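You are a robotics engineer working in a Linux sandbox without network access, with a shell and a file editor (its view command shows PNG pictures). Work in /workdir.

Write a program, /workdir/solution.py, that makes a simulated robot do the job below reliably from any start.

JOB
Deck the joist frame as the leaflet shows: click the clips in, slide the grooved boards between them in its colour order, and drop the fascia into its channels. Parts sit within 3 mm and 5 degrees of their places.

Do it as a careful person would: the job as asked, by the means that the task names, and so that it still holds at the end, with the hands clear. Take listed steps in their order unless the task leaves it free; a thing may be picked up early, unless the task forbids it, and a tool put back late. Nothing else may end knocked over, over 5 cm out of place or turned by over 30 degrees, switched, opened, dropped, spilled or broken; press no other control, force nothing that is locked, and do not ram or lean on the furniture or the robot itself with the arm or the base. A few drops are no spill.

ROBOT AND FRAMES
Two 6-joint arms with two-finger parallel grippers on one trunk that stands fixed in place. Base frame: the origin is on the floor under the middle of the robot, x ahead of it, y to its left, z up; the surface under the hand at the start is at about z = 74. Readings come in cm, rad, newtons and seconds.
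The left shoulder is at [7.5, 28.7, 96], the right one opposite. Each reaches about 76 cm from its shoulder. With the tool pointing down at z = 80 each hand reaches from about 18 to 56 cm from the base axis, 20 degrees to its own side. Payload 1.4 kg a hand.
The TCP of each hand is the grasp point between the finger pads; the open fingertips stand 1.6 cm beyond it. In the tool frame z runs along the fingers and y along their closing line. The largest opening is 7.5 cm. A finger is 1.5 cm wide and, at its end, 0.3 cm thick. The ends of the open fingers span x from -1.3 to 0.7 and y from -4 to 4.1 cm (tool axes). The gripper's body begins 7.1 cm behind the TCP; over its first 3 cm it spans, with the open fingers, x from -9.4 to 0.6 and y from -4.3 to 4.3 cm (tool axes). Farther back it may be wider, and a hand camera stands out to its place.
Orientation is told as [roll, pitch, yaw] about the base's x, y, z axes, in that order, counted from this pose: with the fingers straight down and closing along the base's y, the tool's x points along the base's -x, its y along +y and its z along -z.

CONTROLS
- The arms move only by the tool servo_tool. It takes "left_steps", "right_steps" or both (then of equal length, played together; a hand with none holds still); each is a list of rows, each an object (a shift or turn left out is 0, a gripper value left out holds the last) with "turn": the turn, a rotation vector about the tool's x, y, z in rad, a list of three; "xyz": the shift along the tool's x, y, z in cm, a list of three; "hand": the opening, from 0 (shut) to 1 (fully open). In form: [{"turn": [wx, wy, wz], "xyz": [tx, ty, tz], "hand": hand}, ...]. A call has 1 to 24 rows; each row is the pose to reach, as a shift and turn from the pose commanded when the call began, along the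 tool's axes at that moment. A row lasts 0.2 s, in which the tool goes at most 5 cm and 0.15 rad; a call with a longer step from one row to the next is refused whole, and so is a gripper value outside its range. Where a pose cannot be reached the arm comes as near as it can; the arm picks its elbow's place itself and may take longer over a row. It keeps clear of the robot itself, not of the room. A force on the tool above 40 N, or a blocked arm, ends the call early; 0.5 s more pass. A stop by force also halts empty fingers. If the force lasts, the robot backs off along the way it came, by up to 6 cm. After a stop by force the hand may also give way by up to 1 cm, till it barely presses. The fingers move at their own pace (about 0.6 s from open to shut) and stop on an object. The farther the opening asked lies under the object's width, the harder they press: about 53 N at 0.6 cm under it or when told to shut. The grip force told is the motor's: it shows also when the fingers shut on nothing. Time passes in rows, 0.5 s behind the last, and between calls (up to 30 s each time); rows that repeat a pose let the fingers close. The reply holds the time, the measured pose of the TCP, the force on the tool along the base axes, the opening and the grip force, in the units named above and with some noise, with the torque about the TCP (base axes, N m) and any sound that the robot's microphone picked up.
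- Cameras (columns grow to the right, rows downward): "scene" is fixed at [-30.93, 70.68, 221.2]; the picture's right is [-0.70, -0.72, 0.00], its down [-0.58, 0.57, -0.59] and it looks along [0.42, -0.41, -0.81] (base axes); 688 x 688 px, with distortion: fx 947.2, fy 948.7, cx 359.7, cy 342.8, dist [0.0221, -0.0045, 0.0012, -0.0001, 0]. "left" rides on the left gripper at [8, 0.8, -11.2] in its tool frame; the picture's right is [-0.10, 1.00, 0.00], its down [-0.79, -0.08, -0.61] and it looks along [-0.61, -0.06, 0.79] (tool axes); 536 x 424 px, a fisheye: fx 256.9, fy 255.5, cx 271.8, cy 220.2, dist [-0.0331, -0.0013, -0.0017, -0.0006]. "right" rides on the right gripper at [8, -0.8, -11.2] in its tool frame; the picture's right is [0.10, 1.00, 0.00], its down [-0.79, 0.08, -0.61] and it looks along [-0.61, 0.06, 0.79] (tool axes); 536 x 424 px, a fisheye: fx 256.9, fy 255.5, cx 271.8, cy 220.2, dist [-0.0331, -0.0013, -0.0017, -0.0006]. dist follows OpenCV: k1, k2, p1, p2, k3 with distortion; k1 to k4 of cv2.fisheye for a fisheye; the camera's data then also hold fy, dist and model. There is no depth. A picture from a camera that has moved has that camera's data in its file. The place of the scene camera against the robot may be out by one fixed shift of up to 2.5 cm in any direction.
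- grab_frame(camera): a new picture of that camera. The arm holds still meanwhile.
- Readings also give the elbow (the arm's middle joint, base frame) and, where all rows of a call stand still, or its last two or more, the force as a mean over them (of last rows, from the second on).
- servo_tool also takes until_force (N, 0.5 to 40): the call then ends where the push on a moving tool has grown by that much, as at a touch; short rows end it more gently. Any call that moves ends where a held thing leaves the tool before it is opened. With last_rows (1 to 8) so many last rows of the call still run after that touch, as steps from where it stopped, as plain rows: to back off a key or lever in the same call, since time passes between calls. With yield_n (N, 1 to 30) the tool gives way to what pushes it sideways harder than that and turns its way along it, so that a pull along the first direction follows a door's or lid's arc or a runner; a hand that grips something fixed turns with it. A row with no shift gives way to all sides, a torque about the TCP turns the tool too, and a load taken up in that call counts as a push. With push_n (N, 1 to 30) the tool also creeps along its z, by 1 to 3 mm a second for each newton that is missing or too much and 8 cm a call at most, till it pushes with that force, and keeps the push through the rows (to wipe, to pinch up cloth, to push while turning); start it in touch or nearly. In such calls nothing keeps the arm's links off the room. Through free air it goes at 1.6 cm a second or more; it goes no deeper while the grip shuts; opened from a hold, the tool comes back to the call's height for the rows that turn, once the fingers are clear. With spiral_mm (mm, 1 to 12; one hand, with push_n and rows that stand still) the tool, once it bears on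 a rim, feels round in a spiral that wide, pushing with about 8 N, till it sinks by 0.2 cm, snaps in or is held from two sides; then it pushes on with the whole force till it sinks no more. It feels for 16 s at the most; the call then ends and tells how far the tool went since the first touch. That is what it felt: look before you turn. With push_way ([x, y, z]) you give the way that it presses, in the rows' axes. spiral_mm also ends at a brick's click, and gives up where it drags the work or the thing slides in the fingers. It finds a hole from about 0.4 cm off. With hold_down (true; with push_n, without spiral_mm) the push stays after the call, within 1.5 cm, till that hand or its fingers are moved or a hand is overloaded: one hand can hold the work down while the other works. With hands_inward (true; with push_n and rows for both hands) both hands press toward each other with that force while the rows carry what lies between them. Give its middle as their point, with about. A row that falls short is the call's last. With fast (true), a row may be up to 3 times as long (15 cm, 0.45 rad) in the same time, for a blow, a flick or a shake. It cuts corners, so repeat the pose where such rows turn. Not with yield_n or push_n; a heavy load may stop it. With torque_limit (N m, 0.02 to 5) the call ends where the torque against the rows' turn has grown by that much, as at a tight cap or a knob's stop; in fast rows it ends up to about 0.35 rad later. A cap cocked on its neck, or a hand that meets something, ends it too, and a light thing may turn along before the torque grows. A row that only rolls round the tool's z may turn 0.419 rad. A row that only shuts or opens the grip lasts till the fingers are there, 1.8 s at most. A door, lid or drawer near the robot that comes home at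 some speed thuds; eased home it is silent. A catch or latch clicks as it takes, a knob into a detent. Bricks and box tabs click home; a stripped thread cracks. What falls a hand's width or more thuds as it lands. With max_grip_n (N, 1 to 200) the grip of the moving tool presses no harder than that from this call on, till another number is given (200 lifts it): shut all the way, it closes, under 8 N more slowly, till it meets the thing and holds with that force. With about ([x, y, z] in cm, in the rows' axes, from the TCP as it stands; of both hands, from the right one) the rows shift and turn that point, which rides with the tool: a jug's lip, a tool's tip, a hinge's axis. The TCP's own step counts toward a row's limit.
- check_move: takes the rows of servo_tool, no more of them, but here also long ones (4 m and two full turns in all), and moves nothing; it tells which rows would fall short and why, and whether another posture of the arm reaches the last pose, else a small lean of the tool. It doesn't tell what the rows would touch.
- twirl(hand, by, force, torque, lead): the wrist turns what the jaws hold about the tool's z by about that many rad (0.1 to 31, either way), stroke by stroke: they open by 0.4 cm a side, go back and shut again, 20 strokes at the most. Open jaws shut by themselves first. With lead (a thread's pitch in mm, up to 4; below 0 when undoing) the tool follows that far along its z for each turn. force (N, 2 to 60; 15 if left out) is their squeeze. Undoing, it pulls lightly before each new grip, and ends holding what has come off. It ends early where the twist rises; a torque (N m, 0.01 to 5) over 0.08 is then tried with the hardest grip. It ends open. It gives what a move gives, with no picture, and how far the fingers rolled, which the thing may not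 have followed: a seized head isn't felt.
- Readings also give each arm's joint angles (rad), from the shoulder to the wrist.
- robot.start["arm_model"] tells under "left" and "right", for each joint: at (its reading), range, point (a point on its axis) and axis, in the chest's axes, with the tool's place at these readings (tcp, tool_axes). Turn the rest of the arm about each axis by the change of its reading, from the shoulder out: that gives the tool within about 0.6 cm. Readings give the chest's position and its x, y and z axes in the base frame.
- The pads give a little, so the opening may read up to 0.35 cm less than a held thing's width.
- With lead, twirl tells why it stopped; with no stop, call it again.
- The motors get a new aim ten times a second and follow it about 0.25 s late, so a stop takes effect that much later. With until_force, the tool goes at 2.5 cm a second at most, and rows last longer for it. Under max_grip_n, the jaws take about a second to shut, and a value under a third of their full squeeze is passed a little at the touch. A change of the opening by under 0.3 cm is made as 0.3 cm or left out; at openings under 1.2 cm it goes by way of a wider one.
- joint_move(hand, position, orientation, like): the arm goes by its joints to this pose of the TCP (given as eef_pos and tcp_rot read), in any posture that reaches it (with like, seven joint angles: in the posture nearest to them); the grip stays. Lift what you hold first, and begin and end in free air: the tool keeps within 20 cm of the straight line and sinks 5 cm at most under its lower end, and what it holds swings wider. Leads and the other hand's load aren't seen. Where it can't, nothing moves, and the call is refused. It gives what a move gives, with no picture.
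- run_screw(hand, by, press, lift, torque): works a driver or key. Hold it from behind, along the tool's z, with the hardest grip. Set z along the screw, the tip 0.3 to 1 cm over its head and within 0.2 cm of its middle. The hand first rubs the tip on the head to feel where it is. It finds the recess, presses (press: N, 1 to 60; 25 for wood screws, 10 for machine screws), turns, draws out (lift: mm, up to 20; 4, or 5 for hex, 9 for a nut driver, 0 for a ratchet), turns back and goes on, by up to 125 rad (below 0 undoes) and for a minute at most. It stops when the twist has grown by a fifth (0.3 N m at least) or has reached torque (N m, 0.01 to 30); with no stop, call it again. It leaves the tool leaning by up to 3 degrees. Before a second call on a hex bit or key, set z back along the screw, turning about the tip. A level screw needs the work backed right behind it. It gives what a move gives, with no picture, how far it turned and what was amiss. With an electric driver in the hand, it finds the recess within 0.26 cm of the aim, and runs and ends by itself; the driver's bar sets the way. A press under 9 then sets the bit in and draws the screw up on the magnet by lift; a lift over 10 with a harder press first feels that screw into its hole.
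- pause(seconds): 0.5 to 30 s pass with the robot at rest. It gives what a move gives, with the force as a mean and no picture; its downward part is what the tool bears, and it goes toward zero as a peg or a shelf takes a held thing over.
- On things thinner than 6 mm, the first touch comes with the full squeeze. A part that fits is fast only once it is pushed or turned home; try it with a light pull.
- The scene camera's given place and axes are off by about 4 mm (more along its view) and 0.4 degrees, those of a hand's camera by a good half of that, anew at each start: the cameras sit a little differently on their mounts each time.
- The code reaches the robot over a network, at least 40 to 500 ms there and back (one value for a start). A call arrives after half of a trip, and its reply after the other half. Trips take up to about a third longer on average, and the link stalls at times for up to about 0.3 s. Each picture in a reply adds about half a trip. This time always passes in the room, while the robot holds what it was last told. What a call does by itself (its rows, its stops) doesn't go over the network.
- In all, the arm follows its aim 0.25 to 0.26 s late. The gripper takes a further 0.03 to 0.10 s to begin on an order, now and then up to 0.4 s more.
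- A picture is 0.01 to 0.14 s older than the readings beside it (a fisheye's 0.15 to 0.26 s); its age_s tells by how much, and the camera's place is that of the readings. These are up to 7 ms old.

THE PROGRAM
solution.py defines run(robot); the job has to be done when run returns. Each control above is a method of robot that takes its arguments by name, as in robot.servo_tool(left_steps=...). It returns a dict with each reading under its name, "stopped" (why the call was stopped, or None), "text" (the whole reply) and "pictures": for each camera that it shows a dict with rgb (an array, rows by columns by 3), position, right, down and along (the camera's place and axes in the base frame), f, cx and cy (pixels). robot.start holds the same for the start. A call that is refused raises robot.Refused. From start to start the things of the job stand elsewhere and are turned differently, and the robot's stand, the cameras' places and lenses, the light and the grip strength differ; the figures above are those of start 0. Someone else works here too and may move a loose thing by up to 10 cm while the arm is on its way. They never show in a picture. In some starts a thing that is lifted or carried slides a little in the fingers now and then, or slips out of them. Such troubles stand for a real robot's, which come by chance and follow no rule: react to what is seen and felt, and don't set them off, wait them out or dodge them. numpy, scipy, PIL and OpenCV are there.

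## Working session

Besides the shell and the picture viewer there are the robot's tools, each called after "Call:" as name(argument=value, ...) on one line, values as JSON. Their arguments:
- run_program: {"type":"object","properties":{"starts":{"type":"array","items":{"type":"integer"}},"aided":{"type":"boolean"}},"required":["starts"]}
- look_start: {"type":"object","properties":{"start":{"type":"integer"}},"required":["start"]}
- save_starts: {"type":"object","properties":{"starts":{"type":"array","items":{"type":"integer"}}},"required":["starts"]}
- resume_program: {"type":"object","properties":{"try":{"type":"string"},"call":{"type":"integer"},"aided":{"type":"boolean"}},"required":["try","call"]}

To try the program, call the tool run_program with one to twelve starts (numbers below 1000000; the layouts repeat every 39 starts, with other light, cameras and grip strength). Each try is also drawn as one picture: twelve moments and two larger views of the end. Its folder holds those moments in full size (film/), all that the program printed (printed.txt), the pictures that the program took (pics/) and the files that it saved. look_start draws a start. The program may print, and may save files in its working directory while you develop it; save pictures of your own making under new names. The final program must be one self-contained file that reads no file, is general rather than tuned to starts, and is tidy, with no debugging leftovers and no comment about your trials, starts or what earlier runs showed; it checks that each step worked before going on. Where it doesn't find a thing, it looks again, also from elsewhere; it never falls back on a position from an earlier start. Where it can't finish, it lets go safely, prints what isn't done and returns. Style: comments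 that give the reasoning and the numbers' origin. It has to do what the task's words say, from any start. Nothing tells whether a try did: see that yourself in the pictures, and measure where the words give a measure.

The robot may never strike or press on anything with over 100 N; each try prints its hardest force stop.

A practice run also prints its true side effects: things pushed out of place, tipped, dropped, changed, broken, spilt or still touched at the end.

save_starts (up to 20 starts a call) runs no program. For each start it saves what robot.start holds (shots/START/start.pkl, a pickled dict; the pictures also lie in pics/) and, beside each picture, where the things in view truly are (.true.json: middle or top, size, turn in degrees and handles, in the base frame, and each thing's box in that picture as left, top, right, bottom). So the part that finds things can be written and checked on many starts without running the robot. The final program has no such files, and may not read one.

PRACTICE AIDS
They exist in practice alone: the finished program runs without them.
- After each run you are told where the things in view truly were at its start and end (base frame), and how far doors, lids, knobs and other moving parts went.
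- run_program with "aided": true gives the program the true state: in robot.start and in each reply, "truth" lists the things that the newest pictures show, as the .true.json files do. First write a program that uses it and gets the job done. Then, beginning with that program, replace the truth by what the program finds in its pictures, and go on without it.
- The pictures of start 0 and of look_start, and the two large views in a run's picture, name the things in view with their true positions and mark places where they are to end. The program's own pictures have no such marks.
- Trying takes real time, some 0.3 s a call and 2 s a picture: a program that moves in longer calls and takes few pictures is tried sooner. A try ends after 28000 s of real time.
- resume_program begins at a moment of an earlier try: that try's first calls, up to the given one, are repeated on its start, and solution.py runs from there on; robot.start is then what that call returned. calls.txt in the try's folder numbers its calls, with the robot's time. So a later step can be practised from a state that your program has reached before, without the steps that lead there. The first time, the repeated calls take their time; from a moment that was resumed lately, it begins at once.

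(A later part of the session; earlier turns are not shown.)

```bash
cd /workdir && cat src/10_geom.py src/20_vision.py
```

```text
import functools
import itertools

import cv2
import numpy as np
from scipy.spatial.transform import Rotation
import pickle  #DBG
np.set_printoptions(linewidth=200, suppress=True, precision=2)  #DBG
LOG = []  #DBG

# ---------------------------------------------------------------------------
# Poses: 4x4 matrices, lengths in cm, angles in degrees unless said otherwise
# ---------------------------------------------------------------------------

inv = np.linalg.inv
norm = np.linalg.norm
DOWN = np.diag([-1.0, 1.0, -1.0])  # tool axes at roll = pitch = yaw = 0


class Setback(Exception):
    """A step did not work; the text says what was seen."""


class Slip(Setback):
    """A held thing has left the fingers."""


def pose(p=(0, 0, 0), R=None):
    T = np.eye(4)
    T[:3, 3] = p
    if R is not None:
        T[:3, :3] = R
    return T


def shift(x=0.0, y=0.0, z=0.0):
    return pose((x, y, z))


def spin(roll=0.0, pitch=0.0, yaw=0.0):
    return pose(R=Rotation.from_euler('xyz', [roll, pitch, yaw], degrees=True).as_matrix())


def tool_at(p, lean=0.0, yaw=0.0):
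    """Tool pose with the fingers leaning forward from the vertical by `lean`."""
    return pose(p) @ spin(0, -lean, yaw) @ pose(R=DOWN)


def turned(rotvec):
    return Rotation.from_rotvec(rotvec).as_matrix()


def rotvec(R):
    return Rotation.from_matrix(R[:3, :3]).as_rotvec()


def apply(T, points):
    return np.asarray(points, float) @ T[:3, :3].T + T[:3, 3]


def between(A, B, part):
    return pose(A[:3, 3] + part * (B - A)[:3, 3], turned(part * rotvec(B[:3, :3] @ A[:3, :3].T)) @ A[:3, :3])


def heading(T):
    return np.degrees(np.arctan2(T[1, 0], T[0, 0]))


def tilt(T):
    return np.degrees(np.arccos(np.clip(T[2, 2], -1, 1)))


def corners(box):
    return np.array([(x, y, z) for x in box[0] for y in box[1] for z in box[2]], float)


def grown(box, margin):
    return np.array(box, float) + (-margin, margin)


def levelled(camera, seen, height):
    """The camera's true pose, given a thing that it has `seen` and that lies level at this height."""
    up = camera[:3, :3] @ seen[:3, 2]
    axis = np.cross(up, (0, 0, 1))
    camera = pose(camera[:3, 3], turned(axis / (norm(axis) + 1e-12) * np.arccos(min(up[2], 1))) @ camera[:3, :3])
    return shift(z=height - (camera @ seen)[2, 3]) @ camera


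def distance_to_box(points, T, box):
    local, (low, high) = apply(inv(T), points), np.array(box, float).T
    return norm(np.maximum(np.maximum(low - local, local - high), 0), axis=-1)


def show(T):  #DBG
    return f"{T[:3, 3]} {Rotation.from_matrix(T[:3, :3]).as_euler('xyz', degrees=True)}"  #DBG


# ---------------------------------------------------------------------------
# Seeing: the edges of a known shape are fitted to a hand camera's picture
# ---------------------------------------------------------------------------

# Colour mixes in which a thing's top face stands out from its sides and the table.
WOOD = (1.0, 0.0, -0.45)
LIGHT = (0.5, 0.35, 0.15)
RED = (1.2, -1.0, -0.2)
WARM = (1.5, 0.0, -1.2)  # the grey board is as bright as the table, but a sixth richer in red against blue
HUE_WEIGHTS = np.float32([1, 2, 2])  # for the three parts of a shade
MID = 128.0              # pictures are scaled so that the table has this value in all three colours

# The table within the arms' reach, in cells as wide as two pixels are from a lookout.
CELL = 0.4
GRID = np.stack(np.meshgrid(np.arange(10, 85, CELL), np.arange(-58, 66, CELL), indexing='ij'), -1)


class View:
    """One fisheye picture, with a mask of the pixels that the hand does not cover."""

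    def __init__(self, picture, table_colour):
        self.rgb = picture['rgb']
        self.colour = cv2.GaussianBlur(self.rgb * np.float32(MID / table_colour), (0, 0), 0.7)
        self.focal = np.array([picture['f'], picture['fy']])
        self.centre = np.array([picture['cx'], picture['cy']])
        self.dist = np.array(picture['dist'], float)
        self.free = np.zeros(self.rgb.shape[:2], np.uint8)
        # The lens draws a disc of about one focal length in radius.
        cv2.circle(self.free, tuple(int(c) for c in self.centre), int(0.99 * picture['f']), 1, -1)
        self.free[:3] = self.free[-3:] = 0
        self.blocks = []  # (pose before the camera, boxes) of other things that may stand in the way

    def bend(self, angle):
        a2, k = angle * angle, self.dist
        return 1 + a2 * (k[0] + a2 * (k[1] + a2 * (k[2] + a2 * k[3])))

    def project(self, points):
        r = np.hypot(points[..., 0], points[..., 1]) + 1e-9
        angle = np.minimum(np.arctan2(r, points[..., 2]), 1.6)
        return points[..., :2] * (angle * self.bend(angle) / r)[..., None] * self.focal + self.centre

    def rays(self, pixels):
        xy = (np.asarray(pixels, float) - self.centre) / self.focal
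        r = norm(xy, axis=-1, keepdims=True) + 1e-9
        angle = r
        for _ in range(6):
            angle = r / self.bend(angle)
        return np.concatenate([xy * np.sin(angle) / r, np.cos(angle)], axis=-1)

    def cover(self, points, margin=4):
        """Mask the convex outline of these points (camera frame) and a margin in pixels."""
        pairs = (points[:, None] + points[None]).reshape(-1, 3) / 2  # straight edges bulge in a fisheye
        hull = cv2.convexHull(self.project(pairs).astype(np.int32))
        cv2.fillConvexPoly(self.free, hull, 0)
        cv2.polylines(self.free, [hull], True, 0, 2 * margin + 1)

    def sees(self, pixels):
        return sample(self.free, pixels, cv2.INTER_NEAREST) > 0

    def shows(self, points):
        """Which of these points (camera frame) are in sight."""
        seen = self.sees(self.project(points))
        for T, boxes in self.blocks:
            seen &= ~behind(apply(inv(T), points), inv(T)[:3, 3], boxes)
        return seen

    def mix(self, tint):
        return self.colour @ np.float32(tint)

    def from_above(self, image, camera, height):
        """The image laid onto GRID at this height, and which cells are in sight."""
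        pixels = self.project(apply(inv(camera), np.dstack([GRID, np.full(GRID.shape[:2], height)])))
        return sample(image, pixels), self.sees(pixels)


def shade(colours):
    """Logs of green, red/green and green/blue, all 0 for the table."""
    red, green, blue = np.moveaxis(np.log(np.maximum(colours, 2) / MID), -1, 0)
    return np.stack([green, red - green, green - blue], -1)


def sample(image, pixels, how=cv2.INTER_LINEAR):
    flat = np.asarray(pixels, np.float32).reshape(-1, 2)
    n = len(flat)
    grid = np.resize(flat, (n // 1000 + 1, 1000, 2))  # remap takes no side over 32767
    values = cv2.remap(image, grid, None, how).reshape((-1,) + image.shape[2:])[:n]
    return values.reshape(np.shape(pixels)[:-1] + image.shape[2:])


class Shape:
    """Sample points on a rigid thing's edges, and the boxes that can hide them.

    An edge is (start, end, bright, count); `bright` points from the edge into
    the side that looks brighter in `tint`.
    """

    def __init__(self, edges, tint, solids=()):
        points, along, bright = [], [], []
        for a, b, side, count in edges:
            a, b = np.array(a, float), np.array(b, float)
            for t in (np.arange(count) + 0.5) / count:
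                points.append(a + t * (b - a))
                along.append((b - a) / norm(b - a))
                bright.append(side)
        self.points, self.along, self.bright = np.array(points), np.array(along), np.array(bright, float)
        self.tint, self.solids = tint, list(solids)
        self.tints = np.tile(tint, (len(points), 1))  # per sample, for edges that show in another mix

    def only(self, keep):
        self.points, self.along, self.bright, self.tints = (a[keep] for a in (self.points, self.along, self.bright, self.tints))
        return self

    def outline(self, view, T):
        """Pixels of the samples, their normals towards the bright side, and which are in sight."""
        pixels = view.project(apply(T, self.points))
        along = view.project(apply(T, self.points + 0.02 * self.along)) - pixels
        normals = along[:, ::-1] * [-1, 1] / (norm(along, axis=1, keepdims=True) + 1e-9)
        side = view.project(apply(T, self.points + 0.02 * self.bright)) - pixels
        normals *= np.sign((normals * side).sum(1, keepdims=True) + 1e-12)
        return pixels, normals, view.shows(apply(T, self.points)) & ~behind(self.points, inv(T)[:3, 3], self.solids)


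def silhouette(view, T, parts, spacing=0.12):
    """The outline of a dark thing made of convex parts, as it shows from about this pose."""
    flats = [view.project(apply(T, part)).astype(np.float32) for part in parts]
    hulls = [cv2.convexHull(flat, returnPoints=False).ravel() for flat in flats]
    eye, edges = inv(T)[:3, 3], []
    for part, hull in zip(parts, hulls):
        for a, b in zip(part[hull], part[np.roll(hull, 1)]):
            out = np.cross(b - a, a - eye)
            out *= np.sign(out @ (a - part.mean(0))) / norm(out)
            # Blur rounds the corners, so the last millimetre at either end is left out.
            length = norm(np.cross(b - a, a - eye)) / norm(a - eye)
            if length > 0.25:
                trim = (b - a) * 0.08 / length
                edges.append((a + trim, b - trim, out, max(1, round((length - 0.16) / spacing))))
    shape = Shape(edges, LIGHT)
    outside = view.project(apply(T, shape.points + 0.08 * shape.bright))
    keep = [all(cv2.pointPolygonTest(flat[hull], tuple(pixel), False) < 0 for flat, hull in zip(flats, hulls))
            for pixel in outside]
    return shape.only(keep)


def behind(points, eye, boxes):
    """Which points are hidden from the eye by one of the boxes (shrunk so their own edges show)."""
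    way = eye - points
    way[np.abs(way) < 1e-9] = 1e-9
    hidden = np.zeros(len(points), bool)
    for box in boxes:
        low, high = np.array(box, float).T
        a, b = (low + 0.03 - points) / way, (high - 0.03 - points) / way
        enter, leave = np.minimum(a, b).max(1), np.maximum(a, b).min(1)
        hidden |= (leave > np.maximum(enter, 0)) & (enter < 1)
    return hidden


def edge_offsets(image, tints, pixels, normals, reach, weak=0.06):
    """Offset in pixels along each normal to the clearest dark-to-bright step, and whether there is one."""
    steps = np.arange(-reach - 1.5, reach + 1.51, 0.5)
    across = normals[:, ::-1] * [-1.2, 1.2]
    lines = pixels[:, None] + steps[None, :, None] * normals[:, None]
    colours = sum(sample(image, lines + k * across[:, None], cv2.INTER_CUBIC) for k in (-1, 0, 1)) / 3
    profile = (colours * tints[:, None]).sum(2)
    rise, steps = profile[:, 4:] - profile[:, :-4], steps[2:-2]
    mid = rise[:, 1:-1]
    peaks = (mid >= rise[:, :-2]) & (mid >= rise[:, 2:]) & (mid > weak * (np.abs(profile[:, 3:-3]) + 25))
    merit = np.where(peaks, np.sqrt(np.abs(mid)) * np.exp(-0.5 * (steps[1:-1] / reach) ** 2), 0)
    rows, k = np.arange(len(pixels)), merit.argmax(1) + 1
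    a, b, c = rise[rows, k - 1], rise[rows, k], rise[rows, k + 1]
    return steps[k] + 0.25 * (a - c) / np.minimum(a - 2 * b + c, -1e-6), merit.max(1) > 0


def nudged(T, step):
    return T @ pose(step[:3], turned(step[3:]))


class Fit:
    """A shape's pose in the camera frame; `share` of the `count` samples in sight lie on an edge."""

    def __init__(self, T, share, count):
        self.T, self.share, self.count = T, share, count

    def hits(self):
        return self.share * self.count


def refine(view, shape, guess, slack, reaches=(6, 4, 3, 2, 2), start=None):
    """Gauss-Newton fit of a pose to the picture's edges.

    `slack` holds the expected errors of the guess along (cm) and about
    (degrees) the shape's own axes; they settle what the edges leave open.
    """
    prior = 1 / np.r_[slack[:3], np.radians(slack[3:])] ** 2
    T = guess if start is None else start
    for reach in reaches:
        pixels, normals, seen = shape.outline(view, T)
        offsets, found = edge_offsets(view.colour, shape.tints, pixels, normals, reach)
        slope = np.stack([((view.project(apply(T, shape.points + 0.01 * axis)) - pixels) * normals).sum(1) / 0.01
                          for axis in np.eye(3)], 1)
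        J = np.hstack([slope, np.cross(shape.points, slope)])
        drift = inv(guess) @ T
        drift = np.r_[drift[:3, 3], rotvec(drift)]
        step = np.zeros(6)
        for scale in (reach, reach / 2, reach / 4, reach / 4):
            # Edges are good to about 0.5 px; far outliers count next to nothing.
            weight = (seen & found) / (1 + ((offsets - J @ step) / scale) ** 2) ** 2 / 0.5 ** 2
            step = np.linalg.solve(J.T @ (weight[:, None] * J) + np.diag(prior), J.T @ (weight * offsets) - prior * drift)
        T = nudged(T, step)
    hits = seen & found & (np.abs(offsets - J @ step) < 0.9)
    return Fit(T, hits.sum() / max(seen.sum(), 1), int(seen.sum()))


def search(view, shape, guess, slack, radius=24, starts=1):
    """Like refine, but first slides the outline over the picture by up to `radius` pixels.

    Further starts are drawn from the slack, for guesses that are off in scale or turn too.
    """
    tints, kinds = np.unique(shape.tints, axis=0, return_inverse=True)
    images = [cv2.GaussianBlur(view.mix(tint), (0, 0), 1.5) for tint in tints]
    slopes = [np.dstack(np.gradient(image)[::-1]) / (np.abs(image)[..., None] + 25) * view.free[..., None] for image in images]
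    span = np.arange(-radius, radius + 1, 2.0)
    slides = np.stack(np.meshgrid(span, span), -1).reshape(-1, 2)
    draws = np.random.default_rng(0).normal(size=(starts, 6)) * np.r_[slack[:3], np.radians(slack[3:])]
    draws[0] = 0
    fits = []
    for draw in draws:
        T = nudged(guess, draw)
        pixels, normals, seen = shape.outline(view, T)
        if seen.sum() < 8:
            continue
        merit = 0
        for kind, slope in enumerate(slopes):
            own = seen & (kinds.ravel() == kind)
            merit += np.tanh((sample(slope, pixels[own] + slides[:, None]) * normals[own]).sum(2) / 0.04).sum(1)
        pixels = pixels[seen]
        slide = slides[np.argmax(merit * (1 - 0.1 * (slides ** 2).sum(1) / radius ** 2))]
        before, after = view.rays(pixels.mean(0)), view.rays(pixels.mean(0) + slide)
        T = pose((after - before) * norm(apply(T, shape.points[seen].mean(0)))) @ T
        fits.append(refine(view, shape, guess, slack, (8, 6, 4, 3, 2, 2), T))
    return max(fits, key=Fit.hits, default=Fit(guess, 0.0, 0))


def box_outline(size, T, groove=()):
    """The edges of a box (axes amid its top) that show when it stands like this before the camera.

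    `groove` holds the heights between which one runs along either side.
    """
    half, axes, edges = np.array(size) / 2 - 0.03, np.eye(3), []  # the edges are slightly rounded
    middle = -size[2] / 2 * axes[2]
    eye = inv(T)[:3, 3] - middle
    for a, b, c in ((0, 1, 2), (0, 2, 1), (1, 2, 0)):
        for sa, sb in ((1, 1), (1, -1), (-1, 1), (-1, -1)):
            spot, run = sa * half[a] * axes[a] + sb * half[b] * axes[b], (half[c] - 0.15) * axes[c]
            way = eye - spot
            # How wide the two faces look (rad; below 0 when turned away). One of under 4 px blurs into its edge.
            widths = np.array([sa * way[a] * size[b], sb * way[b] * size[a]]) / (way @ way)
            if widths.max() > 0 and not 0 < widths.min() < 0.015:
                inward = np.cross(run, way) / norm(np.cross(run, way))
                edges.append((middle + spot - run, middle + spot + run, inward * np.sign(-inward @ spot), int(np.clip(4 * size[c], 6, 45))))
    if (abs(eye[1]) - half[1]) * size[2] / (eye @ eye) > 0.03:
        side, end = np.sign(eye[1]) * half[1], half[0] - 0.15
        edges += [((-end, side, z), (end, side, z), (0, 0, lip), 25) for z, lip in zip(groove, (-1, 1))]
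    return Shape(edges, LIGHT)


def track(view, thing, guess, slack):
    """Fit a box against any background: its edges are where its own hue gives way to any other colour.

    Poses are drawn from the slack, then ever closer round the best ones, and the last are refined.
    """
    def own(shades):
        # The hue of its top, give or take 0.2. On its sides that deepens, and the wood's glow makes it yellower.
        off = shades[..., 1:] - np.clip(shades[..., 1:], thing.colour[1:], 2.5 * thing.colour[1:] + (0, 0.5))
        return np.exp(-(norm(off, axis=-1) / 0.27) ** 4)

    spread, draw = np.r_[slack[:3], np.radians(slack[3:])], np.random.default_rng(0).normal
    shape, best = box_outline(thing.size, guess, thing.groove), np.zeros((1, 6))
    _, normals, seen = shape.outline(view, guess)
    blocked = ~seen & view.sees(view.project(apply(guess, shape.points)))
    for scale, width, keep in ((1, 4, 40), (0.4, 3, 20), (0.2, 2.5, 10), (0.1, 2, 4)):
        shades = cv2.GaussianBlur(shade(view.colour), (0, 0), width / 3)
        tries = np.vstack([best, np.resize(best, (2000, 6)) + scale * draw(size=(2000, 6))])
        moves = tries * spread
        pixels = view.project(apply(guess, shape.points @ turned(moves[:, 3:]).transpose(0, 2, 1) + moves[:, None, :3]))
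        inside, outside = (sample(shades, pixels + way * normals) for way in (width, -width))
        steps = np.tanh(norm((inside - outside) * HUE_WEIGHTS, axis=-1) / 0.2) * own(inside)
        # A sample out of sight counts like a doubtful edge, and a far-fetched pose has to be clearly better.
        merit = np.where(view.sees(pixels) & ~blocked, steps, 0.5).mean(1)
        best = tries[np.argsort(0.004 * (tries ** 2).sum(1) - merit)[:keep]]
    fits = []
    for move in best * spread:
        T = nudged(guess, move)
        for reaches in ((3, 2), (2, 2)):
            shape = box_outline(thing.size, T, thing.groove)
            pixels, normals, _ = shape.outline(view, T)
            inside, outside = (sample(view.colour, pixels + way * normals) for way in (2.5, -2.5))
            change = inside - outside
            change = 3 * change - 2 * change.mean(1, keepdims=True)  # hue counts threefold: grain and shadows leave it alone
            distinct = (norm((shade(inside) - shade(outside)) * HUE_WEIGHTS, axis=1) > 0.05) & (own(shade(inside)) > 0.3)
            shape.tints = distinct[:, None] * change / (norm(change, axis=1, keepdims=True) + 1e-9)
            fit = refine(view, shape, guess, slack, reaches, T)
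            T = fit.T
        fits.append(fit)
    return max(fits, key=Fit.hits)


def sweep(view, camera, height, shape, yaws, likeness=None, keep=1):
    """Level poses anywhere on the table at which the shape's top edges show best, with their merits.

    `likeness` is an image of how well each pixel's colour suits the thing's top.
    """
    top, seen = view.from_above(view.mix(shape.tint), camera, height)
    top = cv2.GaussianBlur(top, (0, 0), 1.0)
    slope = np.dstack(np.gradient(top)) / (np.abs(top)[..., None] + 25)
    slope *= (cv2.erode(seen.astype(np.uint8), np.ones((3, 3))) / (norm(slope, axis=2) + 0.03))[..., None]
    on_top = np.abs(shape.points[:, 2]) < 0.01
    points, inward = shape.points[on_top], shape.bright[on_top]
    reach = int(norm(points, axis=1).max() / CELL) + 2

    def summed(image, spots, weights):
        kernel = np.zeros((2 * reach + 1, 2 * reach + 1), np.float32)
        np.add.at(kernel, tuple(np.round(spots[:, :2] / CELL).astype(int).T + reach), weights)
        return cv2.filter2D(image.astype(np.float32), -1, kernel, borderType=cv2.BORDER_CONSTANT) / len(spots)

    if likeness is not None:
        likeness = view.from_above(likeness, camera, height)[0] * seen
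    merits = []
    for yaw in yaws:
        T, merit = spin(yaw=yaw), 0
        for axis in (0, 1):
            merit += summed(slope @ T[:2, axis], apply(T, points), inward[:, axis])
        if likeness is not None:
            merit = np.maximum(merit, 0) * summed(likeness, apply(T, np.vstack([0.3 * points, 0.7 * points])), 1)
        merits.append(merit)
    best, which, found = np.max(merits, 0), np.argmax(merits, 0), []
    for _ in range(keep):
        cell = np.unravel_index(best.argmax(), best.shape)
        found.append((best[cell], shift(*GRID[cell], height) @ spin(yaw=yaws[which[cell]])))
        best[norm(GRID - GRID[cell], axis=2) < 2] = -1
    return found
```

Call:
run_program(starts=[15,37,7,9,12,16,22,34,10,21,36,4], aided=true)

```text
start 15: the program ran to its end; ended at 505 s after 295 calls; force stops 0; side effects: none; picture: runs/031_start15/film.png
truly, at the start (base frame, cm): grey grooved board middle [52.3, 16.8, 75.2], turned -98.0 degrees; beige grooved board middle [52.1, 29.4, 75.2], turned -89.0 degrees; red grooved board middle [25.5, 16.5, 75.2], turned -30.0 degrees; white fascia board middle [20.8, -22.6, 77.7], turned -100.0 degrees; black deck clip middle [33.5, -28.6, 76.6], turned -63.0 degrees; black deck clip middle [35.3, -31.9, 76.6], turned -63.0 degrees; black deck clip middle [37.0, -35.3, 76.6], turned -63.0 degrees; black deck clip middle [38.7, -38.7, 76.6], turned -63.0 degrees; black deck clip middle [38.0, -26.3, 76.6], turned -63.0 degrees; black deck clip middle [39.7, -29.7, 76.6], turned -63.0 degrees; black deck clip middle [41.5, -33.1, 76.6], turned -63.0 degrees; black deck clip middle [43.2, -36.4, 76.6], turned -63.0 degrees; clip holder middle [38.4, -32.5, 75.0], turned -63.0 degrees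; deck leaflet middle [66.4, -14.4, 87.3], turned -98.0 degrees; folded blue t-shirt middle [34.7, -70.2, 77.1], turned -89.0 degrees
truly, at the end (base frame, cm): grey grooved board middle [52.3, 16.8, 75.2], turned -98.0 degrees; beige grooved board middle [52.1, 29.4, 75.2], turned -89.0 degrees; red grooved board middle [25.5, 16.5, 75.2], turned -30.0 degrees; white fascia board middle [29.6, -21.7, 76.1], turned 171.0 degrees; black deck clip middle [48.2, 4.6, 79.6], turned -91.0 degrees; black deck clip middle [48.2, -1.8, 79.6], turned -90.0 degrees; black deck clip middle [48.2, -8.2, 79.6], turned -90.0 degrees; black deck clip middle [48.2, -14.6, 79.6], turned -90.0 degrees; black deck clip middle [38.2, 4.6, 79.6], turned -90.0 degrees; black deck clip middle [38.2, -1.8, 79.6], turned -90.0 degrees; black deck clip middle [38.2, -8.2, 79.6], turned -90.0 degrees; black deck clip middle [38.2, -14.6, 79.6], turned -90.0 degrees; clip holder middle [37.9, -32.8, 75.0], turned -62.0 degrees; orange border piece middle [37.2, 43.9, 75.1], turned -1.0 degrees; brown border piece middle [37.2, 50.5, 75.1], turned 1.0 degrees; orange border piece middle [53.2, 43.9, 75.1], turned -1.0 degrees
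! 259.7 290.1 the right arm was stopped on its way
! 293.7 ['heard: thud']
! 333.0 317.6 the fascia is nowhere to be seen
! 374.7 359.5 the fascia is nowhere to be seen
! 416.5 401.3 the fascia is nowhere to be seen
! 458.1 442.9 the fascia is nowhere to be seen
! 499.7 484.4 the fascia is nowhere to be seen
! ['the grey board']
 106 pics 747s

start 37: the program ran to its end; ended at 675 s after 388 calls; force stops 0; side effects: none; picture: runs/031_start37/film.png
truly, at the start (base frame, cm): grey grooved board middle [50.7, 38.4, 75.2], turned -87.0 degrees; beige grooved board middle [50.1, 49.0, 75.2], turned -89.0 degrees; red grooved board middle [32.1, 39.4, 75.2], turned -136.0 degrees; white fascia board middle [29.0, -14.9, 77.7], turned -98.0 degrees; black deck clip middle [45.7, -4.7, 76.6], turned -88.0 degrees; black deck clip middle [45.8, -8.5, 76.6], turned -88.0 degrees; black deck clip middle [46.0, -12.3, 76.6], turned -88.0 degrees; black deck clip middle [46.1, -16.1, 76.6], turned -88.0 degrees; black deck clip middle [50.7, -4.6, 76.6], turned -88.0 degrees; black deck clip middle [50.8, -8.4, 76.6], turned -88.0 degrees; black deck clip middle [51.0, -12.1, 76.6], turned -88.0 degrees; black deck clip middle [51.1, -15.9, 76.6], turned -88.0 degrees; folded blue t-shirt middle [34.8, -50.2, 77.1], turned -89.0 degrees; folded blue t-shirt middle [35.1, -49.8, 75.0], turned -91.0 degrees; clip holder middle [48.4, -10.3, 75.0], turned -88.0 degrees; deck leaflet middle [69.6, 6.2, 87.3], turned -101.0 degrees
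truly, at the end (base frame, cm): grey grooved board middle [43.2, 21.4, 80.2], turned -90.0 degrees; beige grooved board middle [43.3, 15.0, 80.2], turned -90.0 degrees; red grooved board middle [43.2, 8.6, 80.2], turned -90.0 degrees; white fascia board middle [33.7, 15.0, 77.7], turned -90.0 degrees; black deck clip middle [48.2, 24.6, 79.6], turned -90.0 degrees; black deck clip middle [48.2, 11.8, 79.6], turned -90.0 degrees; black deck clip middle [48.2, 5.4, 79.6], turned -91.0 degrees; black deck clip middle [38.2, 11.8, 79.6], turned -90.0 degrees; black deck clip middle [48.2, 18.2, 79.6], turned -89.0 degrees; black deck clip middle [38.2, 24.6, 79.6], turned -89.0 degrees; black deck clip middle [38.2, 18.2, 79.6], turned -91.0 degrees; black deck clip middle [38.2, 5.4, 79.6], turned -90.0 degrees; folded blue t-shirt middle [34.8, -50.2, 77.1], turned -89.0 degrees; folded blue t-shirt middle [35.1, -49.8, 75.0], turned -91.0 degrees; clip holder middle [47.8, -10.0, 75.0], turned -88.0 degrees
! rim
! rim
! push again 4.392516360573071
! 498.9 495.3 the red board is not where it was
! []
 122 pics 1053s

start 7: the program ran to its end; ended at 967 s after 517 calls; force stops 0; side effects: none; picture: runs/031_start7/film.png
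truly, at the start (base frame, cm): grey grooved board middle [64.2, 30.3, 75.2], turned -96.0 degrees; beige grooved board middle [53.3, 44.6, 75.2], turned 33.0 degrees; red grooved board middle [32.0, 35.9, 75.2], turned 8.0 degrees; white fascia board middle [36.0, -9.5, 77.7], turned -85.0 degrees; black deck clip middle [48.8, -14.7, 76.6], turned -95.0 degrees; black deck clip middle [48.5, -18.5, 76.6], turned -95.0 degrees; black deck clip middle [48.2, -22.3, 76.6], turned -95.0 degrees; black deck clip middle [47.9, -26.1, 76.6], turned -95.0 degrees; black deck clip middle [53.8, -15.1, 76.6], turned -95.0 degrees; black deck clip middle [53.5, -18.9, 76.6], turned -95.0 degrees; black deck clip middle [53.2, -22.7, 76.6], turned -95.0 degrees; black deck clip middle [52.9, -26.5, 76.6], turned -95.0 degrees; folded blue t-shirt middle [44.8, -55.2, 77.1], turned -89.0 degrees; folded blue t-shirt middle [45.1, -54.8, 75.0], turned -91.0 degrees; clip holder middle [50.9, -20.6, 75.0], turned -95.0 degrees
truly, at the end (base frame, cm): grey grooved board middle [53.2, 16.4, 80.2], turned -90.0 degrees; beige grooved board middle [53.3, 10.0, 80.2], turned 90.0 degrees; red grooved board middle [48.5, 3.6, 80.4], turned -86.0 degrees; white fascia board middle [35.5, -14.1, 77.7], turned -61.0 degrees; black deck clip middle [58.2, 19.6, 79.6], turned -90.0 degrees; black deck clip middle [58.2, 13.2, 79.6], turned -90.0 degrees; black deck clip middle [58.2, 0.4, 79.6], turned -90.0 degrees; black deck clip middle [48.2, 19.6, 79.6], turned -90.0 degrees; black deck clip middle [48.2, 13.2, 79.6], turned -90.0 degrees; black deck clip middle [48.2, 6.8, 79.6], turned -90.0 degrees; black deck clip middle [48.2, 0.4, 79.6], turned -90.0 degrees; black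 deck clip middle [58.2, 6.8, 79.6], turned -90.0 degrees; clip holder middle [50.2, -20.4, 75.0], turned -95.0 degrees; folded blue t-shirt middle [44.8, -55.2, 77.1], turned -89.0 degrees; folded blue t-shirt middle [45.1, -54.8, 75.0], turned -91.0 degrees; orange border piece middle [47.2, 58.9, 75.1], turned -1.0 degrees
! 166.2 187.4 the right arm does not reach that far
! 166.2 189.8 the frame does not show
! rim
! push again 0.28222033041950745
! push again 4.643752664100587
! push again 4.645585582094739
! push again 4.645966242887482
! push again 4.642055747711948
! 895.5 816.0 the red board does not show in its lane
! 908.3 904.9 the red board does not show in its lane
! 921.2 917.8 the red board does not show in its lane
! 934.1 930.6 the red board does not show in its lane
! 946.9 943.5 the red board does not show in its lane
! 959.8 956.4 the red board does not show in its lane
! ['the red board']
 151 pics 1213s

start 9: the program ran to its end; ended at 841 s after 475 calls; force stops 0; side effects: none; picture: runs/031_start9/film.png
truly, at the start (base frame, cm): grey grooved board middle [49.5, 36.5, 75.2], turned -71.0 degrees; beige grooved board middle [49.6, 50.0, 75.2], turned -93.0 degrees; red grooved board middle [29.5, 42.3, 75.2], turned -18.0 degrees; white fascia board middle [29.9, -3.2, 77.7], turned -103.0 degrees; black deck clip middle [42.5, -11.9, 76.6], turned -61.0 degrees; black deck clip middle [44.3, -15.3, 76.6], turned -61.0 degrees; black deck clip middle [46.1, -18.6, 76.6], turned -61.0 degrees; black deck clip middle [47.9, -22.0, 76.6], turned -61.0 degrees; black deck clip middle [46.9, -9.5, 76.6], turned -61.0 degrees; black deck clip middle [48.7, -12.9, 76.6], turned -61.0 degrees; black deck clip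 middle [50.5, -16.2, 76.6], turned -61.0 degrees; black deck clip middle [52.3, -19.6, 76.6], turned -61.0 degrees; folded blue t-shirt middle [39.7, -50.2, 77.1], turned -89.0 degrees; folded blue t-shirt middle [40.0, -49.8, 75.0], turned -91.0 degrees; clip holder middle [47.4, -15.8, 75.0], turned -61.0 degrees
truly, at the end (base frame, cm): grey grooved board middle [48.2, 21.4, 80.2], turned -90.0 degrees; beige grooved board middle [48.2, 15.0, 80.2], turned -90.0 degrees; red grooved board middle [48.3, 8.6, 80.2], turned -90.0 degrees; white fascia board middle [38.8, 15.0, 77.7], turned -90.0 degrees; black deck clip middle [53.2, 24.6, 79.6], turned -90.0 degrees; black deck clip middle [53.2, 18.2, 79.6], turned -90.0 degrees; black deck clip middle [53.2, 11.8, 79.6], turned -91.0 degrees; black deck clip middle [53.2, 5.4, 79.6], turned -91.0 degrees; black deck clip middle [43.2, 24.6, 79.6], turned -90.0 degrees; black deck clip middle [43.2, 18.2, 79.6], turned -90.0 degrees; black deck clip middle [43.2, 11.8, 79.6], turned -90.0 degrees; black deck clip middle [43.2, 5.4, 79.6], turned -90.0 degrees; clip holder middle [46.5, -16.1, 75.0], turned -61.0 degrees; folded blue t-shirt middle [39.7, -50.2, 77.1], turned -89.0 degrees; folded blue t-shirt middle [40.0, -49.8, 75.0], turned -91.0 degrees
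! rim
! rim
! rim
! back out grey board [-7.02  0.33 -2.07]
! ledge missed
! ledge missed
! ledge missed
! back out grey board [ 1.55 -0.35  0.48]
! []
 148 pics 1152s

start 12: the program ran to its end; ended at 879 s after 470 calls; force stops 0; side effects: none; picture: runs/031_start12/film.png
truly, at the start (base frame, cm): grey grooved board middle [68.7, 27.1, 75.2], turned -94.0 degrees; beige grooved board middle [59.2, 36.4, 75.2], turned -79.0 degrees; red grooved board middle [34.8, 27.7, 75.2], turned -10.0 degrees; white fascia board middle [40.2, -30.4, 77.7], turned -111.0 degrees; black deck clip middle [50.8, -21.2, 76.6], turned -92.0 degrees; black deck clip middle [50.7, -25.0, 76.6], turned -92.0 degrees; black deck clip middle [50.5, -28.8, 76.6], turned -92.0 degrees; black deck clip middle [50.4, -32.6, 76.6], turned -92.0 degrees; black deck clip middle [55.8, -21.4, 76.6], turned -92.0 degrees; black deck clip middle [55.7, -25.1, 76.6], turned -92.0 degrees; black deck clip middle [55.5, -28.9, 76.6], turned -92.0 degrees; black deck clip middle [55.4, -32.7, 76.6], turned -92.0 degrees; clip holder middle [53.1, -27.0, 75.0], turned -92.0 degrees; folded blue t-shirt middle [44.7, -60.2, 77.1], turned -89.0 degrees; folded blue t-shirt middle [45.0, -59.8, 75.0], turned -91.0 degrees
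truly, at the end (base frame, cm): grey grooved board middle [53.3, 11.4, 80.2], turned -90.0 degrees; beige grooved board middle [53.3, 5.0, 80.2], turned -90.0 degrees; red grooved board middle [53.3, -1.5, 80.2], turned -90.0 degrees; white fascia board middle [43.8, 5.1, 77.7], turned -90.0 degrees; black deck clip middle [48.2, -4.6, 79.6], turned -90.0 degrees; black deck clip middle [48.2, 1.8, 79.6], turned -90.0 degrees; black deck clip middle [48.2, 8.2, 79.6], turned -90.0 degrees; black deck clip middle [58.2, 14.6, 79.6], turned -90.0 degrees; black deck clip middle [58.2, 8.2, 79.6], turned -90.0 degrees; black deck clip middle [58.2, 1.8, 79.6], turned -91.0 degrees; black deck clip middle [58.2, -4.6, 79.6], turned -91.0 degrees; black deck clip middle [48.2, 14.6, 79.6], turned -91.0 degrees; clip holder middle [52.6, -27.0, 75.0], turned -92.0 degrees; orange border piece middle [47.2, 53.9, 75.1], turned -1.0 degrees; folded blue t-shirt middle [44.7, -60.2, 77.1], turned -89.0 degrees; folded blue t-shirt middle [45.0, -59.8, 75.0], turned -91.0 degrees
! rim
! 562.4 546.9 what the left hand held has slipped out
! push again 0.4203086982878155
! []
 145 pics 1146s

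start 16: the program ran to its end; ended at 649 s after 364 calls; force stops 0; side effects: none; picture: runs/031_start16/film.png
truly, at the start (base frame, cm): grey grooved board middle [65.9, 17.6, 75.2], turned -80.0 degrees; beige grooved board middle [57.1, 28.8, 75.2], turned -91.0 degrees; red grooved board middle [36.0, 13.6, 75.2], turned 161.0 degrees; white fascia board middle [32.4, -34.8, 77.7], turned -88.0 degrees; black deck clip middle [41.5, -30.0, 76.6], turned -56.0 degrees; black deck clip middle [43.7, -33.2, 76.6], turned -56.0 degrees; black deck clip middle [45.8, -36.3, 76.6], turned -56.0 degrees; black deck clip middle [47.9, -39.5, 76.6], turned -56.0 degrees; black deck clip middle [45.7, -27.2, 76.6], turned -56.0 degrees; black deck clip middle [47.8, -30.4, 76.6], turned -56.0 degrees; black deck clip middle [49.9, -33.5, 76.6], turned -56.0 degrees; black deck clip middle [52.1, -36.7, 76.6], turned -56.0 degrees; clip holder middle [46.8, -33.3, 75.0], turned -56.0 degrees
truly, at the end (base frame, cm): grey grooved board middle [53.2, 1.4, 80.2], turned -91.0 degrees; beige grooved board middle [53.3, -5.0, 80.2], turned -90.0 degrees; red grooved board middle [53.3, -11.4, 80.2], turned 90.0 degrees; white fascia board middle [43.7, -5.1, 77.7], turned 90.0 degrees; black deck clip middle [58.2, -1.8, 79.6], turned -91.0 degrees; black deck clip middle [58.2, -8.2, 79.6], turned -91.0 degrees; black deck clip middle [58.2, -14.6, 79.6], turned -90.0 degrees; black deck clip middle [48.2, 4.6, 79.6], turned -90.0 degrees; black deck clip middle [48.2, -1.8, 79.6], turned -90.0 degrees; black deck clip middle [48.2, -8.2, 79.6], turned -90.0 degrees; black deck clip middle [58.2, 4.6, 79.6], turned -91.0 degrees; black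 deck clip middle [48.2, -14.6, 79.6], turned -91.0 degrees; clip holder middle [46.2, -33.4, 75.0], turned -55.0 degrees; orange border piece middle [47.2, 43.9, 75.1], turned -1.0 degrees; brown border piece middle [47.2, 50.5, 75.1], turned 1.0 degrees; brown border piece middle [47.2, 57.1, 75.1], turned 1.0 degrees
! push again 0.30566559871354926
! ledge missed
! ledge missed
! ledge missed
! back out red board [0.82 0.24 0.03]
! ledge missed
! ledge missed
! ledge missed
! back out red board [2.83 0.28 0.78]
! back out red board [-5.91  0.24 -0.96]
! []
 115 pics 1028s

start 22: the program ran to its end; ended at 478 s after 254 calls; force stops 0; side effects: none; picture: runs/031_start22/film.png
truly, at the start (base frame, cm): grey grooved board middle [44.4, 20.9, 75.2], turned -96.0 degrees; beige grooved board middle [43.7, 30.4, 75.2], turned -89.0 degrees; red grooved board middle [22.4, 25.3, 75.2], turned 7.0 degrees; white fascia board middle [26.7, -27.6, 77.7], turned -122.0 degrees; black deck clip middle [43.2, -26.1, 76.6], turned -86.0 degrees; black deck clip middle [43.4, -29.9, 76.6], turned -86.0 degrees; black deck clip middle [43.7, -33.7, 76.6], turned -86.0 degrees; black deck clip middle [44.0, -37.5, 76.6], turned -86.0 degrees; black deck clip middle [48.2, -25.8, 76.6], turned -86.0 degrees; black deck clip middle [48.4, -29.6, 76.6], turned -86.0 degrees; black deck clip middle [48.7, -33.4, 76.6], turned -86.0 degrees; black deck clip middle [49.0, -37.2, 76.6], turned -86.0 degrees; clip holder middle [46.1, -31.7, 75.0], turned -86.0 degrees
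truly, at the end (base frame, cm): grey grooved board middle [43.3, 6.4, 80.2], turned -90.0 degrees; beige grooved board middle [43.3, 0.0, 80.2], turned -90.0 degrees; red grooved board middle [18.8, 19.5, 75.2], turned 7.0 degrees; white fascia board middle [26.7, -27.6, 77.7], turned -122.0 degrees; black deck clip middle [48.2, 3.2, 79.6], turned -91.0 degrees; black deck clip middle [48.2, 9.6, 79.6], turned -91.0 degrees; black deck clip middle [48.2, -3.2, 79.6], turned -90.0 degrees; black deck clip middle [48.2, -9.6, 79.6], turned -90.0 degrees; black deck clip middle [38.2, 9.6, 79.6], turned -90.0 degrees; black deck clip middle [38.2, 3.2, 79.6], turned -90.0 degrees; black deck clip middle [38.2, -3.2, 79.6], turned -90.0 degrees; black deck clip middle [38.2, -9.6, 79.6], turned -90.0 degrees; clip holder middle [45.5, -31.7, 75.0], turned -86.0 degrees; orange border piece middle [37.2, 48.9, 75.1], turned -1.0 degrees; brown border piece middle [37.2, 55.5, 75.1], turned 1.0 degrees; orange border piece middle [53.2, 48.9, 75.1], turned -1.0 degrees
! 443.9 450.6 the red board is not where it was
! 468.2 464.1 no hand can move the red board to a better place
! 471.3 473.8 no hand can move the red board to a better place
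! 471.3 473.8 no hand can move the red board to a better place
! 471.3 473.8 no hand can move the red board to a better place
! 471.3 473.8 no hand can move the red board to a better place
! ['the red board']
 84 pics 745s

start 34: the program ran to its end; ended at 755 s after 410 calls; force stops 0; side effects: none; picture: runs/031_start34/film.png
truly, at the start (base frame, cm): grey grooved board middle [51.4, 32.9, 75.2], turned -87.0 degrees; beige grooved board middle [62.9, 42.4, 75.2], turned -78.0 degrees; red grooved board middle [29.2, 39.0, 75.2], turned 24.0 degrees; white fascia board middle [26.5, -7.3, 77.7], turned -91.0 degrees; black deck clip middle [41.1, -15.3, 76.6], turned -104.0 degrees; black deck clip middle [40.2, -18.9, 76.6], turned -104.0 degrees; black deck clip middle [39.3, -22.6, 76.6], turned -104.0 degrees; black deck clip middle [38.3, -26.3, 76.6], turned -104.0 degrees; black deck clip middle [46.0, -16.5, 76.6], turned -104.0 degrees; black deck clip middle [45.0, -20.2, 76.6], turned -104.0 degrees; black deck clip middle [44.1, -23.8, 76.6], turned -104.0 degrees; black deck clip middle [43.2, -27.5, 76.6], turned -104.0 degrees; folded blue t-shirt middle [39.8, -55.2, 77.1], turned -89.0 degrees; folded blue t-shirt middle [40.1, -54.8, 75.0], turned -91.0 degrees; clip holder middle [42.2, -21.4, 75.0], turned -104.0 degrees
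truly, at the end (base frame, cm): grey grooved board middle [48.3, 16.4, 80.2], turned -90.0 degrees; beige grooved board middle [48.2, 10.0, 80.2], turned -90.0 degrees; red grooved board middle [48.2, 3.6, 80.2], turned 90.0 degrees; white fascia board middle [38.7, 10.1, 77.7], turned -90.0 degrees; black deck clip middle [53.2, 19.6, 79.6], turned -90.0 degrees; black deck clip middle [53.2, 0.4, 79.6], turned -90.0 degrees; black deck clip middle [43.2, 19.6, 79.6], turned -90.0 degrees; black deck clip middle [53.2, 13.2, 79.6], turned -90.0 degrees; black deck clip middle [43.2, 13.2, 79.6], turned -90.0 degrees; black deck clip middle [43.2, 6.8, 79.6], turned -90.0 degrees; black deck clip middle [43.2, 0.4, 79.6], turned -90.0 degrees; clip holder middle [41.5, -21.1, 75.0], turned -103.0 degrees; folded blue t-shirt middle [39.8, -55.2, 77.1], turned -89.0 degrees; folded blue t-shirt middle [40.1, -54.8, 75.0], turned -91.0 degrees; orange border piece middle [42.2, 58.9, 75.1], turned -1.0 degrees
! rim
! rim
! ledge missed
! ledge missed
! ledge missed
! back out grey board [ 1.7  -0.23  0.25]
! []
 122 pics 1056s

start 10: the program ran to its end; ended at 904 s after 456 calls; force stops 0; side effects: none; picture: runs/031_start10/film.png
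truly, at the start (base frame, cm): grey grooved board middle [63.1, 26.1, 75.2], turned -89.0 degrees; beige grooved board middle [64.3, 37.9, 75.2], turned -87.0 degrees; red grooved board middle [42.8, 31.8, 75.2], turned 172.0 degrees; white fascia board middle [35.0, -22.7, 77.7], turned -86.0 degrees; black deck clip middle [46.3, -18.6, 76.6], turned -71.0 degrees; black deck clip middle [47.6, -22.2, 76.6], turned -71.0 degrees; black deck clip middle [48.8, -25.8, 76.6], turned -71.0 degrees; black deck clip middle [50.1, -29.4, 76.6], turned -71.0 degrees; black deck clip middle [51.1, -17.0, 76.6], turned -71.0 degrees; black deck clip middle [52.3, -20.6, 76.6], turned -71.0 degrees; black deck clip middle [53.5, -24.2, 76.6], turned -71.0 degrees; black deck clip middle [54.8, -27.8, 76.6], turned -71.0 degrees; folded blue t-shirt middle [49.8, -60.2, 77.1], turned -89.0 degrees; folded blue t-shirt middle [50.1, -59.8, 75.0], turned -91.0 degrees; clip holder middle [50.6, -23.2, 75.0], turned -71.0 degrees
truly, at the end (base frame, cm): grey grooved board middle [58.2, 11.4, 80.2], turned -90.0 degrees; beige grooved board middle [58.2, 5.0, 80.2], turned -90.0 degrees; red grooved board middle [58.2, -1.4, 80.2], turned 90.0 degrees; white fascia board middle [48.7, 5.1, 77.7], turned -90.0 degrees; black deck clip middle [63.2, 14.6, 79.6], turned -90.0 degrees; black deck clip middle [63.2, 8.2, 79.6], turned -90.0 degrees; black deck clip middle [63.2, -4.6, 79.6], turned -91.0 degrees; black deck clip middle [53.2, 14.6, 79.6], turned -90.0 degrees; black deck clip middle [53.2, 8.2, 79.6], turned -90.0 degrees; black deck clip middle [53.2, 1.8, 79.6], turned -91.0 degrees; black deck clip middle [53.2, -4.6, 79.6], turned -91.0 degrees; black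 deck clip middle [63.2, 1.8, 79.6], turned -91.0 degrees; clip holder middle [49.7, -23.3, 75.0], turned -70.0 degrees; orange border piece middle [52.2, 53.9, 75.1], turned -1.0 degrees
! rim
! rim
! rim
! rim
! []
 140 pics 1170s

start 21: the program ran to its end; ended at 941 s after 488 calls; force stops 0; side effects: none; picture: runs/031_start21/film.png
truly, at the start (base frame, cm): grey grooved board middle [56.7, 18.4, 75.2], turned -86.0 degrees; beige grooved board middle [61.2, 28.3, 75.2], turned -83.0 degrees; red grooved board middle [31.5, 12.5, 75.2], turned 18.0 degrees; white fascia board middle [34.9, -20.6, 77.7], turned -62.0 degrees; black deck clip middle [52.5, -29.8, 76.6], turned -116.0 degrees; black deck clip middle [50.8, -33.2, 76.6], turned -116.0 degrees; black deck clip middle [49.1, -36.6, 76.6], turned -116.0 degrees; black deck clip middle [47.4, -40.0, 76.6], turned -116.0 degrees; black deck clip middle [57.0, -32.0, 76.6], turned -116.0 degrees; black deck clip middle [55.3, -35.4, 76.6], turned -116.0 degrees; black deck clip middle [53.6, -38.8, 76.6], turned -116.0 degrees; black deck clip middle [51.9, -42.2, 76.6], turned -116.0 degrees; folded blue t-shirt middle [39.7, -70.2, 77.1], turned -89.0 degrees; folded blue t-shirt middle [40.0, -69.8, 75.0], turned -91.0 degrees; clip holder middle [52.2, -36.0, 75.0], turned -116.0 degrees
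truly, at the end (base frame, cm): grey grooved board middle [48.3, 1.5, 80.2], turned -90.0 degrees; beige grooved board middle [48.3, -5.0, 80.2], turned -90.0 degrees; red grooved board middle [48.3, -11.3, 80.2], turned -90.0 degrees; white fascia board middle [38.8, -5.0, 77.7], turned 90.0 degrees; black deck clip middle [53.2, -1.8, 79.6], turned -91.0 degrees; black deck clip middle [53.2, -8.2, 79.6], turned -90.0 degrees; black deck clip middle [53.2, 4.6, 79.6], turned -90.0 degrees; black deck clip middle [53.2, -14.6, 79.6], turned -91.0 degrees; black deck clip middle [43.2, 4.6, 79.6], turned -90.0 degrees; black deck clip middle [43.2, -1.8, 79.6], turned -90.0 degrees; black deck clip middle [43.2, -8.2, 79.8], turned -90.0 degrees; black deck clip middle [43.2, -14.6, 79.6], turned -87.0 degrees; orange border piece middle [42.2, 43.9, 75.1], turned -1.0 degrees; clip holder middle [51.5, -35.8, 75.0], turned -117.0 degrees; brown border piece middle [42.2, 50.5, 75.1], turned 1.0 degrees; orange border piece middle [58.2, 43.9, 75.1], turned -1.0 degrees
! rim
! rim
! push again 0.17747500445566722
! 584.9 590.1 the red board is not where it was
! back out red board [-6.04 -0.07 -0.84]
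! back out red board [-5.97 -0.04 -0.76]
! back out red board [-5.98 -0.11 -0.74]
! back out red board [-5.9  -0.07 -0.63]
! ledge missed
! ledge missed
! ledge missed
! back out red board [1.68 0.25 1.02]
! 761.4 ['heard: pop']
! 663.6 761.4 the red board does not go between the clips
! []
 144 pics 1264s

start 36: the program ran to its end; ended at 674 s after 344 calls; force stops 1, the hardest at 40 N; side effects: none; picture: runs/031_start36/film.png
truly, at the start (base frame, cm): grey grooved board middle [45.7, 17.4, 75.2], turned -88.0 degrees; beige grooved board middle [51.2, 27.6, 75.2], turned -109.0 degrees; red grooved board middle [30.0, 21.3, 75.2], turned -10.0 degrees; white fascia board middle [24.9, -25.5, 77.7], turned -61.0 degrees; black deck clip middle [41.2, -28.7, 76.6], turned -105.0 degrees; black deck clip middle [40.2, -32.4, 76.6], turned -105.0 degrees; black deck clip middle [39.2, -36.1, 76.6], turned -105.0 degrees; black deck clip middle [38.3, -39.8, 76.6], turned -105.0 degrees; black deck clip middle [46.1, -30.0, 76.6], turned -105.0 degrees; black deck clip middle [45.1, -33.7, 76.6], turned -105.0 degrees; black deck clip middle [44.1, -37.4, 76.6], turned -105.0 degrees; black deck clip middle [43.1, -41.1, 76.6], turned -105.0 degrees; clip holder middle [42.2, -34.9, 75.0], turned -105.0 degrees; folded blue t-shirt middle [34.7, -70.2, 77.1], turned -89.0 degrees; folded blue t-shirt middle [35.0, -69.8, 75.0], turned -91.0 degrees; deck leaflet middle [66.1, -10.1, 87.3], turned -88.0 degrees
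truly, at the end (base frame, cm): grey grooved board middle [43.3, 1.5, 80.2], turned -90.0 degrees; beige grooved board middle [43.2, -5.0, 80.2], turned -90.0 degrees; red grooved board middle [43.2, -11.4, 80.2], turned -90.0 degrees; white fascia board middle [33.7, -5.1, 77.7], turned 90.0 degrees; black deck clip middle [48.2, 4.6, 79.6], turned -90.0 degrees; black deck clip middle [48.2, -1.8, 79.6], turned -90.0 degrees; black deck clip middle [48.2, -8.2, 79.6], turned -90.0 degrees; black deck clip middle [48.2, -14.6, 79.6], turned -90.0 degrees; black deck clip middle [38.2, 4.6, 79.6], turned -90.0 degrees; black deck clip middle [38.2, -1.8, 79.6], turned -90.0 degrees; black deck clip middle [38.2, -8.2, 79.6], turned -90.0 degrees; black deck clip middle [38.2, -14.6, 79.6], turned -90.0 degrees; clip holder middle [41.5, -34.7, 75.0], turned -105.0 degrees; orange border piece middle [37.2, 43.9, 75.1], turned -1.0 degrees; brown border piece middle [37.2, 50.5, 75.1], turned 1.0 degrees; orange border piece middle [53.2, 43.9, 75.1], turned -1.0 degrees
! rim
! push again 0.4399121888442341
! []
 104 pics 966s

start 4: the program ran to its end; ended at 758 s after 412 calls; force stops 0; side effects: none; picture: runs/031_start4/film.png
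truly, at the start (base frame, cm): grey grooved board middle [55.1, 32.5, 75.2], turned -78.0 degrees; beige grooved board middle [64.8, 42.7, 75.2], turned -98.0 degrees; red grooved board middle [35.0, 32.4, 75.2], turned -1.0 degrees; white fascia board middle [27.4, -7.6, 77.7], turned -90.0 degrees; black deck clip middle [49.3, -16.4, 76.6], turned -79.0 degrees; black deck clip middle [50.1, -20.2, 76.6], turned -79.0 degrees; black deck clip middle [50.8, -23.9, 76.6], turned -79.0 degrees; black deck clip middle [51.6, -27.6, 76.6], turned -79.0 degrees; black deck clip middle [54.2, -15.5, 76.6], turned -79.0 degrees; black deck clip middle [55.0, -19.2, 76.6], turned -79.0 degrees; black deck clip middle [55.7, -22.9, 76.6], turned -79.0 degrees; black deck clip middle [56.5, -26.6, 76.6], turned -79.0 degrees; folded blue t-shirt middle [44.7, -55.2, 77.1], turned -89.0 degrees; folded blue t-shirt middle [45.0, -54.8, 75.0], turned -91.0 degrees
truly, at the end (base frame, cm): grey grooved board middle [53.3, 16.4, 80.2], turned -90.0 degrees; beige grooved board middle [53.2, 10.0, 80.2], turned -90.0 degrees; red grooved board middle [53.2, 3.6, 80.2], turned -90.0 degrees; white fascia board middle [43.8, 9.9, 77.7], turned -90.0 degrees; black deck clip middle [58.2, 19.6, 79.6], turned -90.0 degrees; black deck clip middle [58.2, 13.2, 79.6], turned -89.0 degrees; black deck clip middle [58.2, 6.8, 79.6], turned -91.0 degrees; black deck clip middle [58.2, 0.4, 79.6], turned -91.0 degrees; black deck clip middle [48.2, 19.6, 79.6], turned -89.0 degrees; black deck clip middle [48.2, 6.8, 79.6], turned -91.0 degrees; black deck clip middle [48.2, 0.4, 79.6], turned -90.0 degrees; clip holder middle [52.1, -21.7, 75.0], turned -79.0 degrees; folded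 blue t-shirt middle [44.7, -55.2, 77.1], turned -89.0 degrees; folded blue t-shirt middle [45.0, -54.8, 75.0], turned -91.0 degrees; orange border piece middle [47.2, 58.9, 75.1], turned -1.0 degrees
! 537.3 523.9 what the left hand held has slipped out
! []
 121 pics 1042s
```

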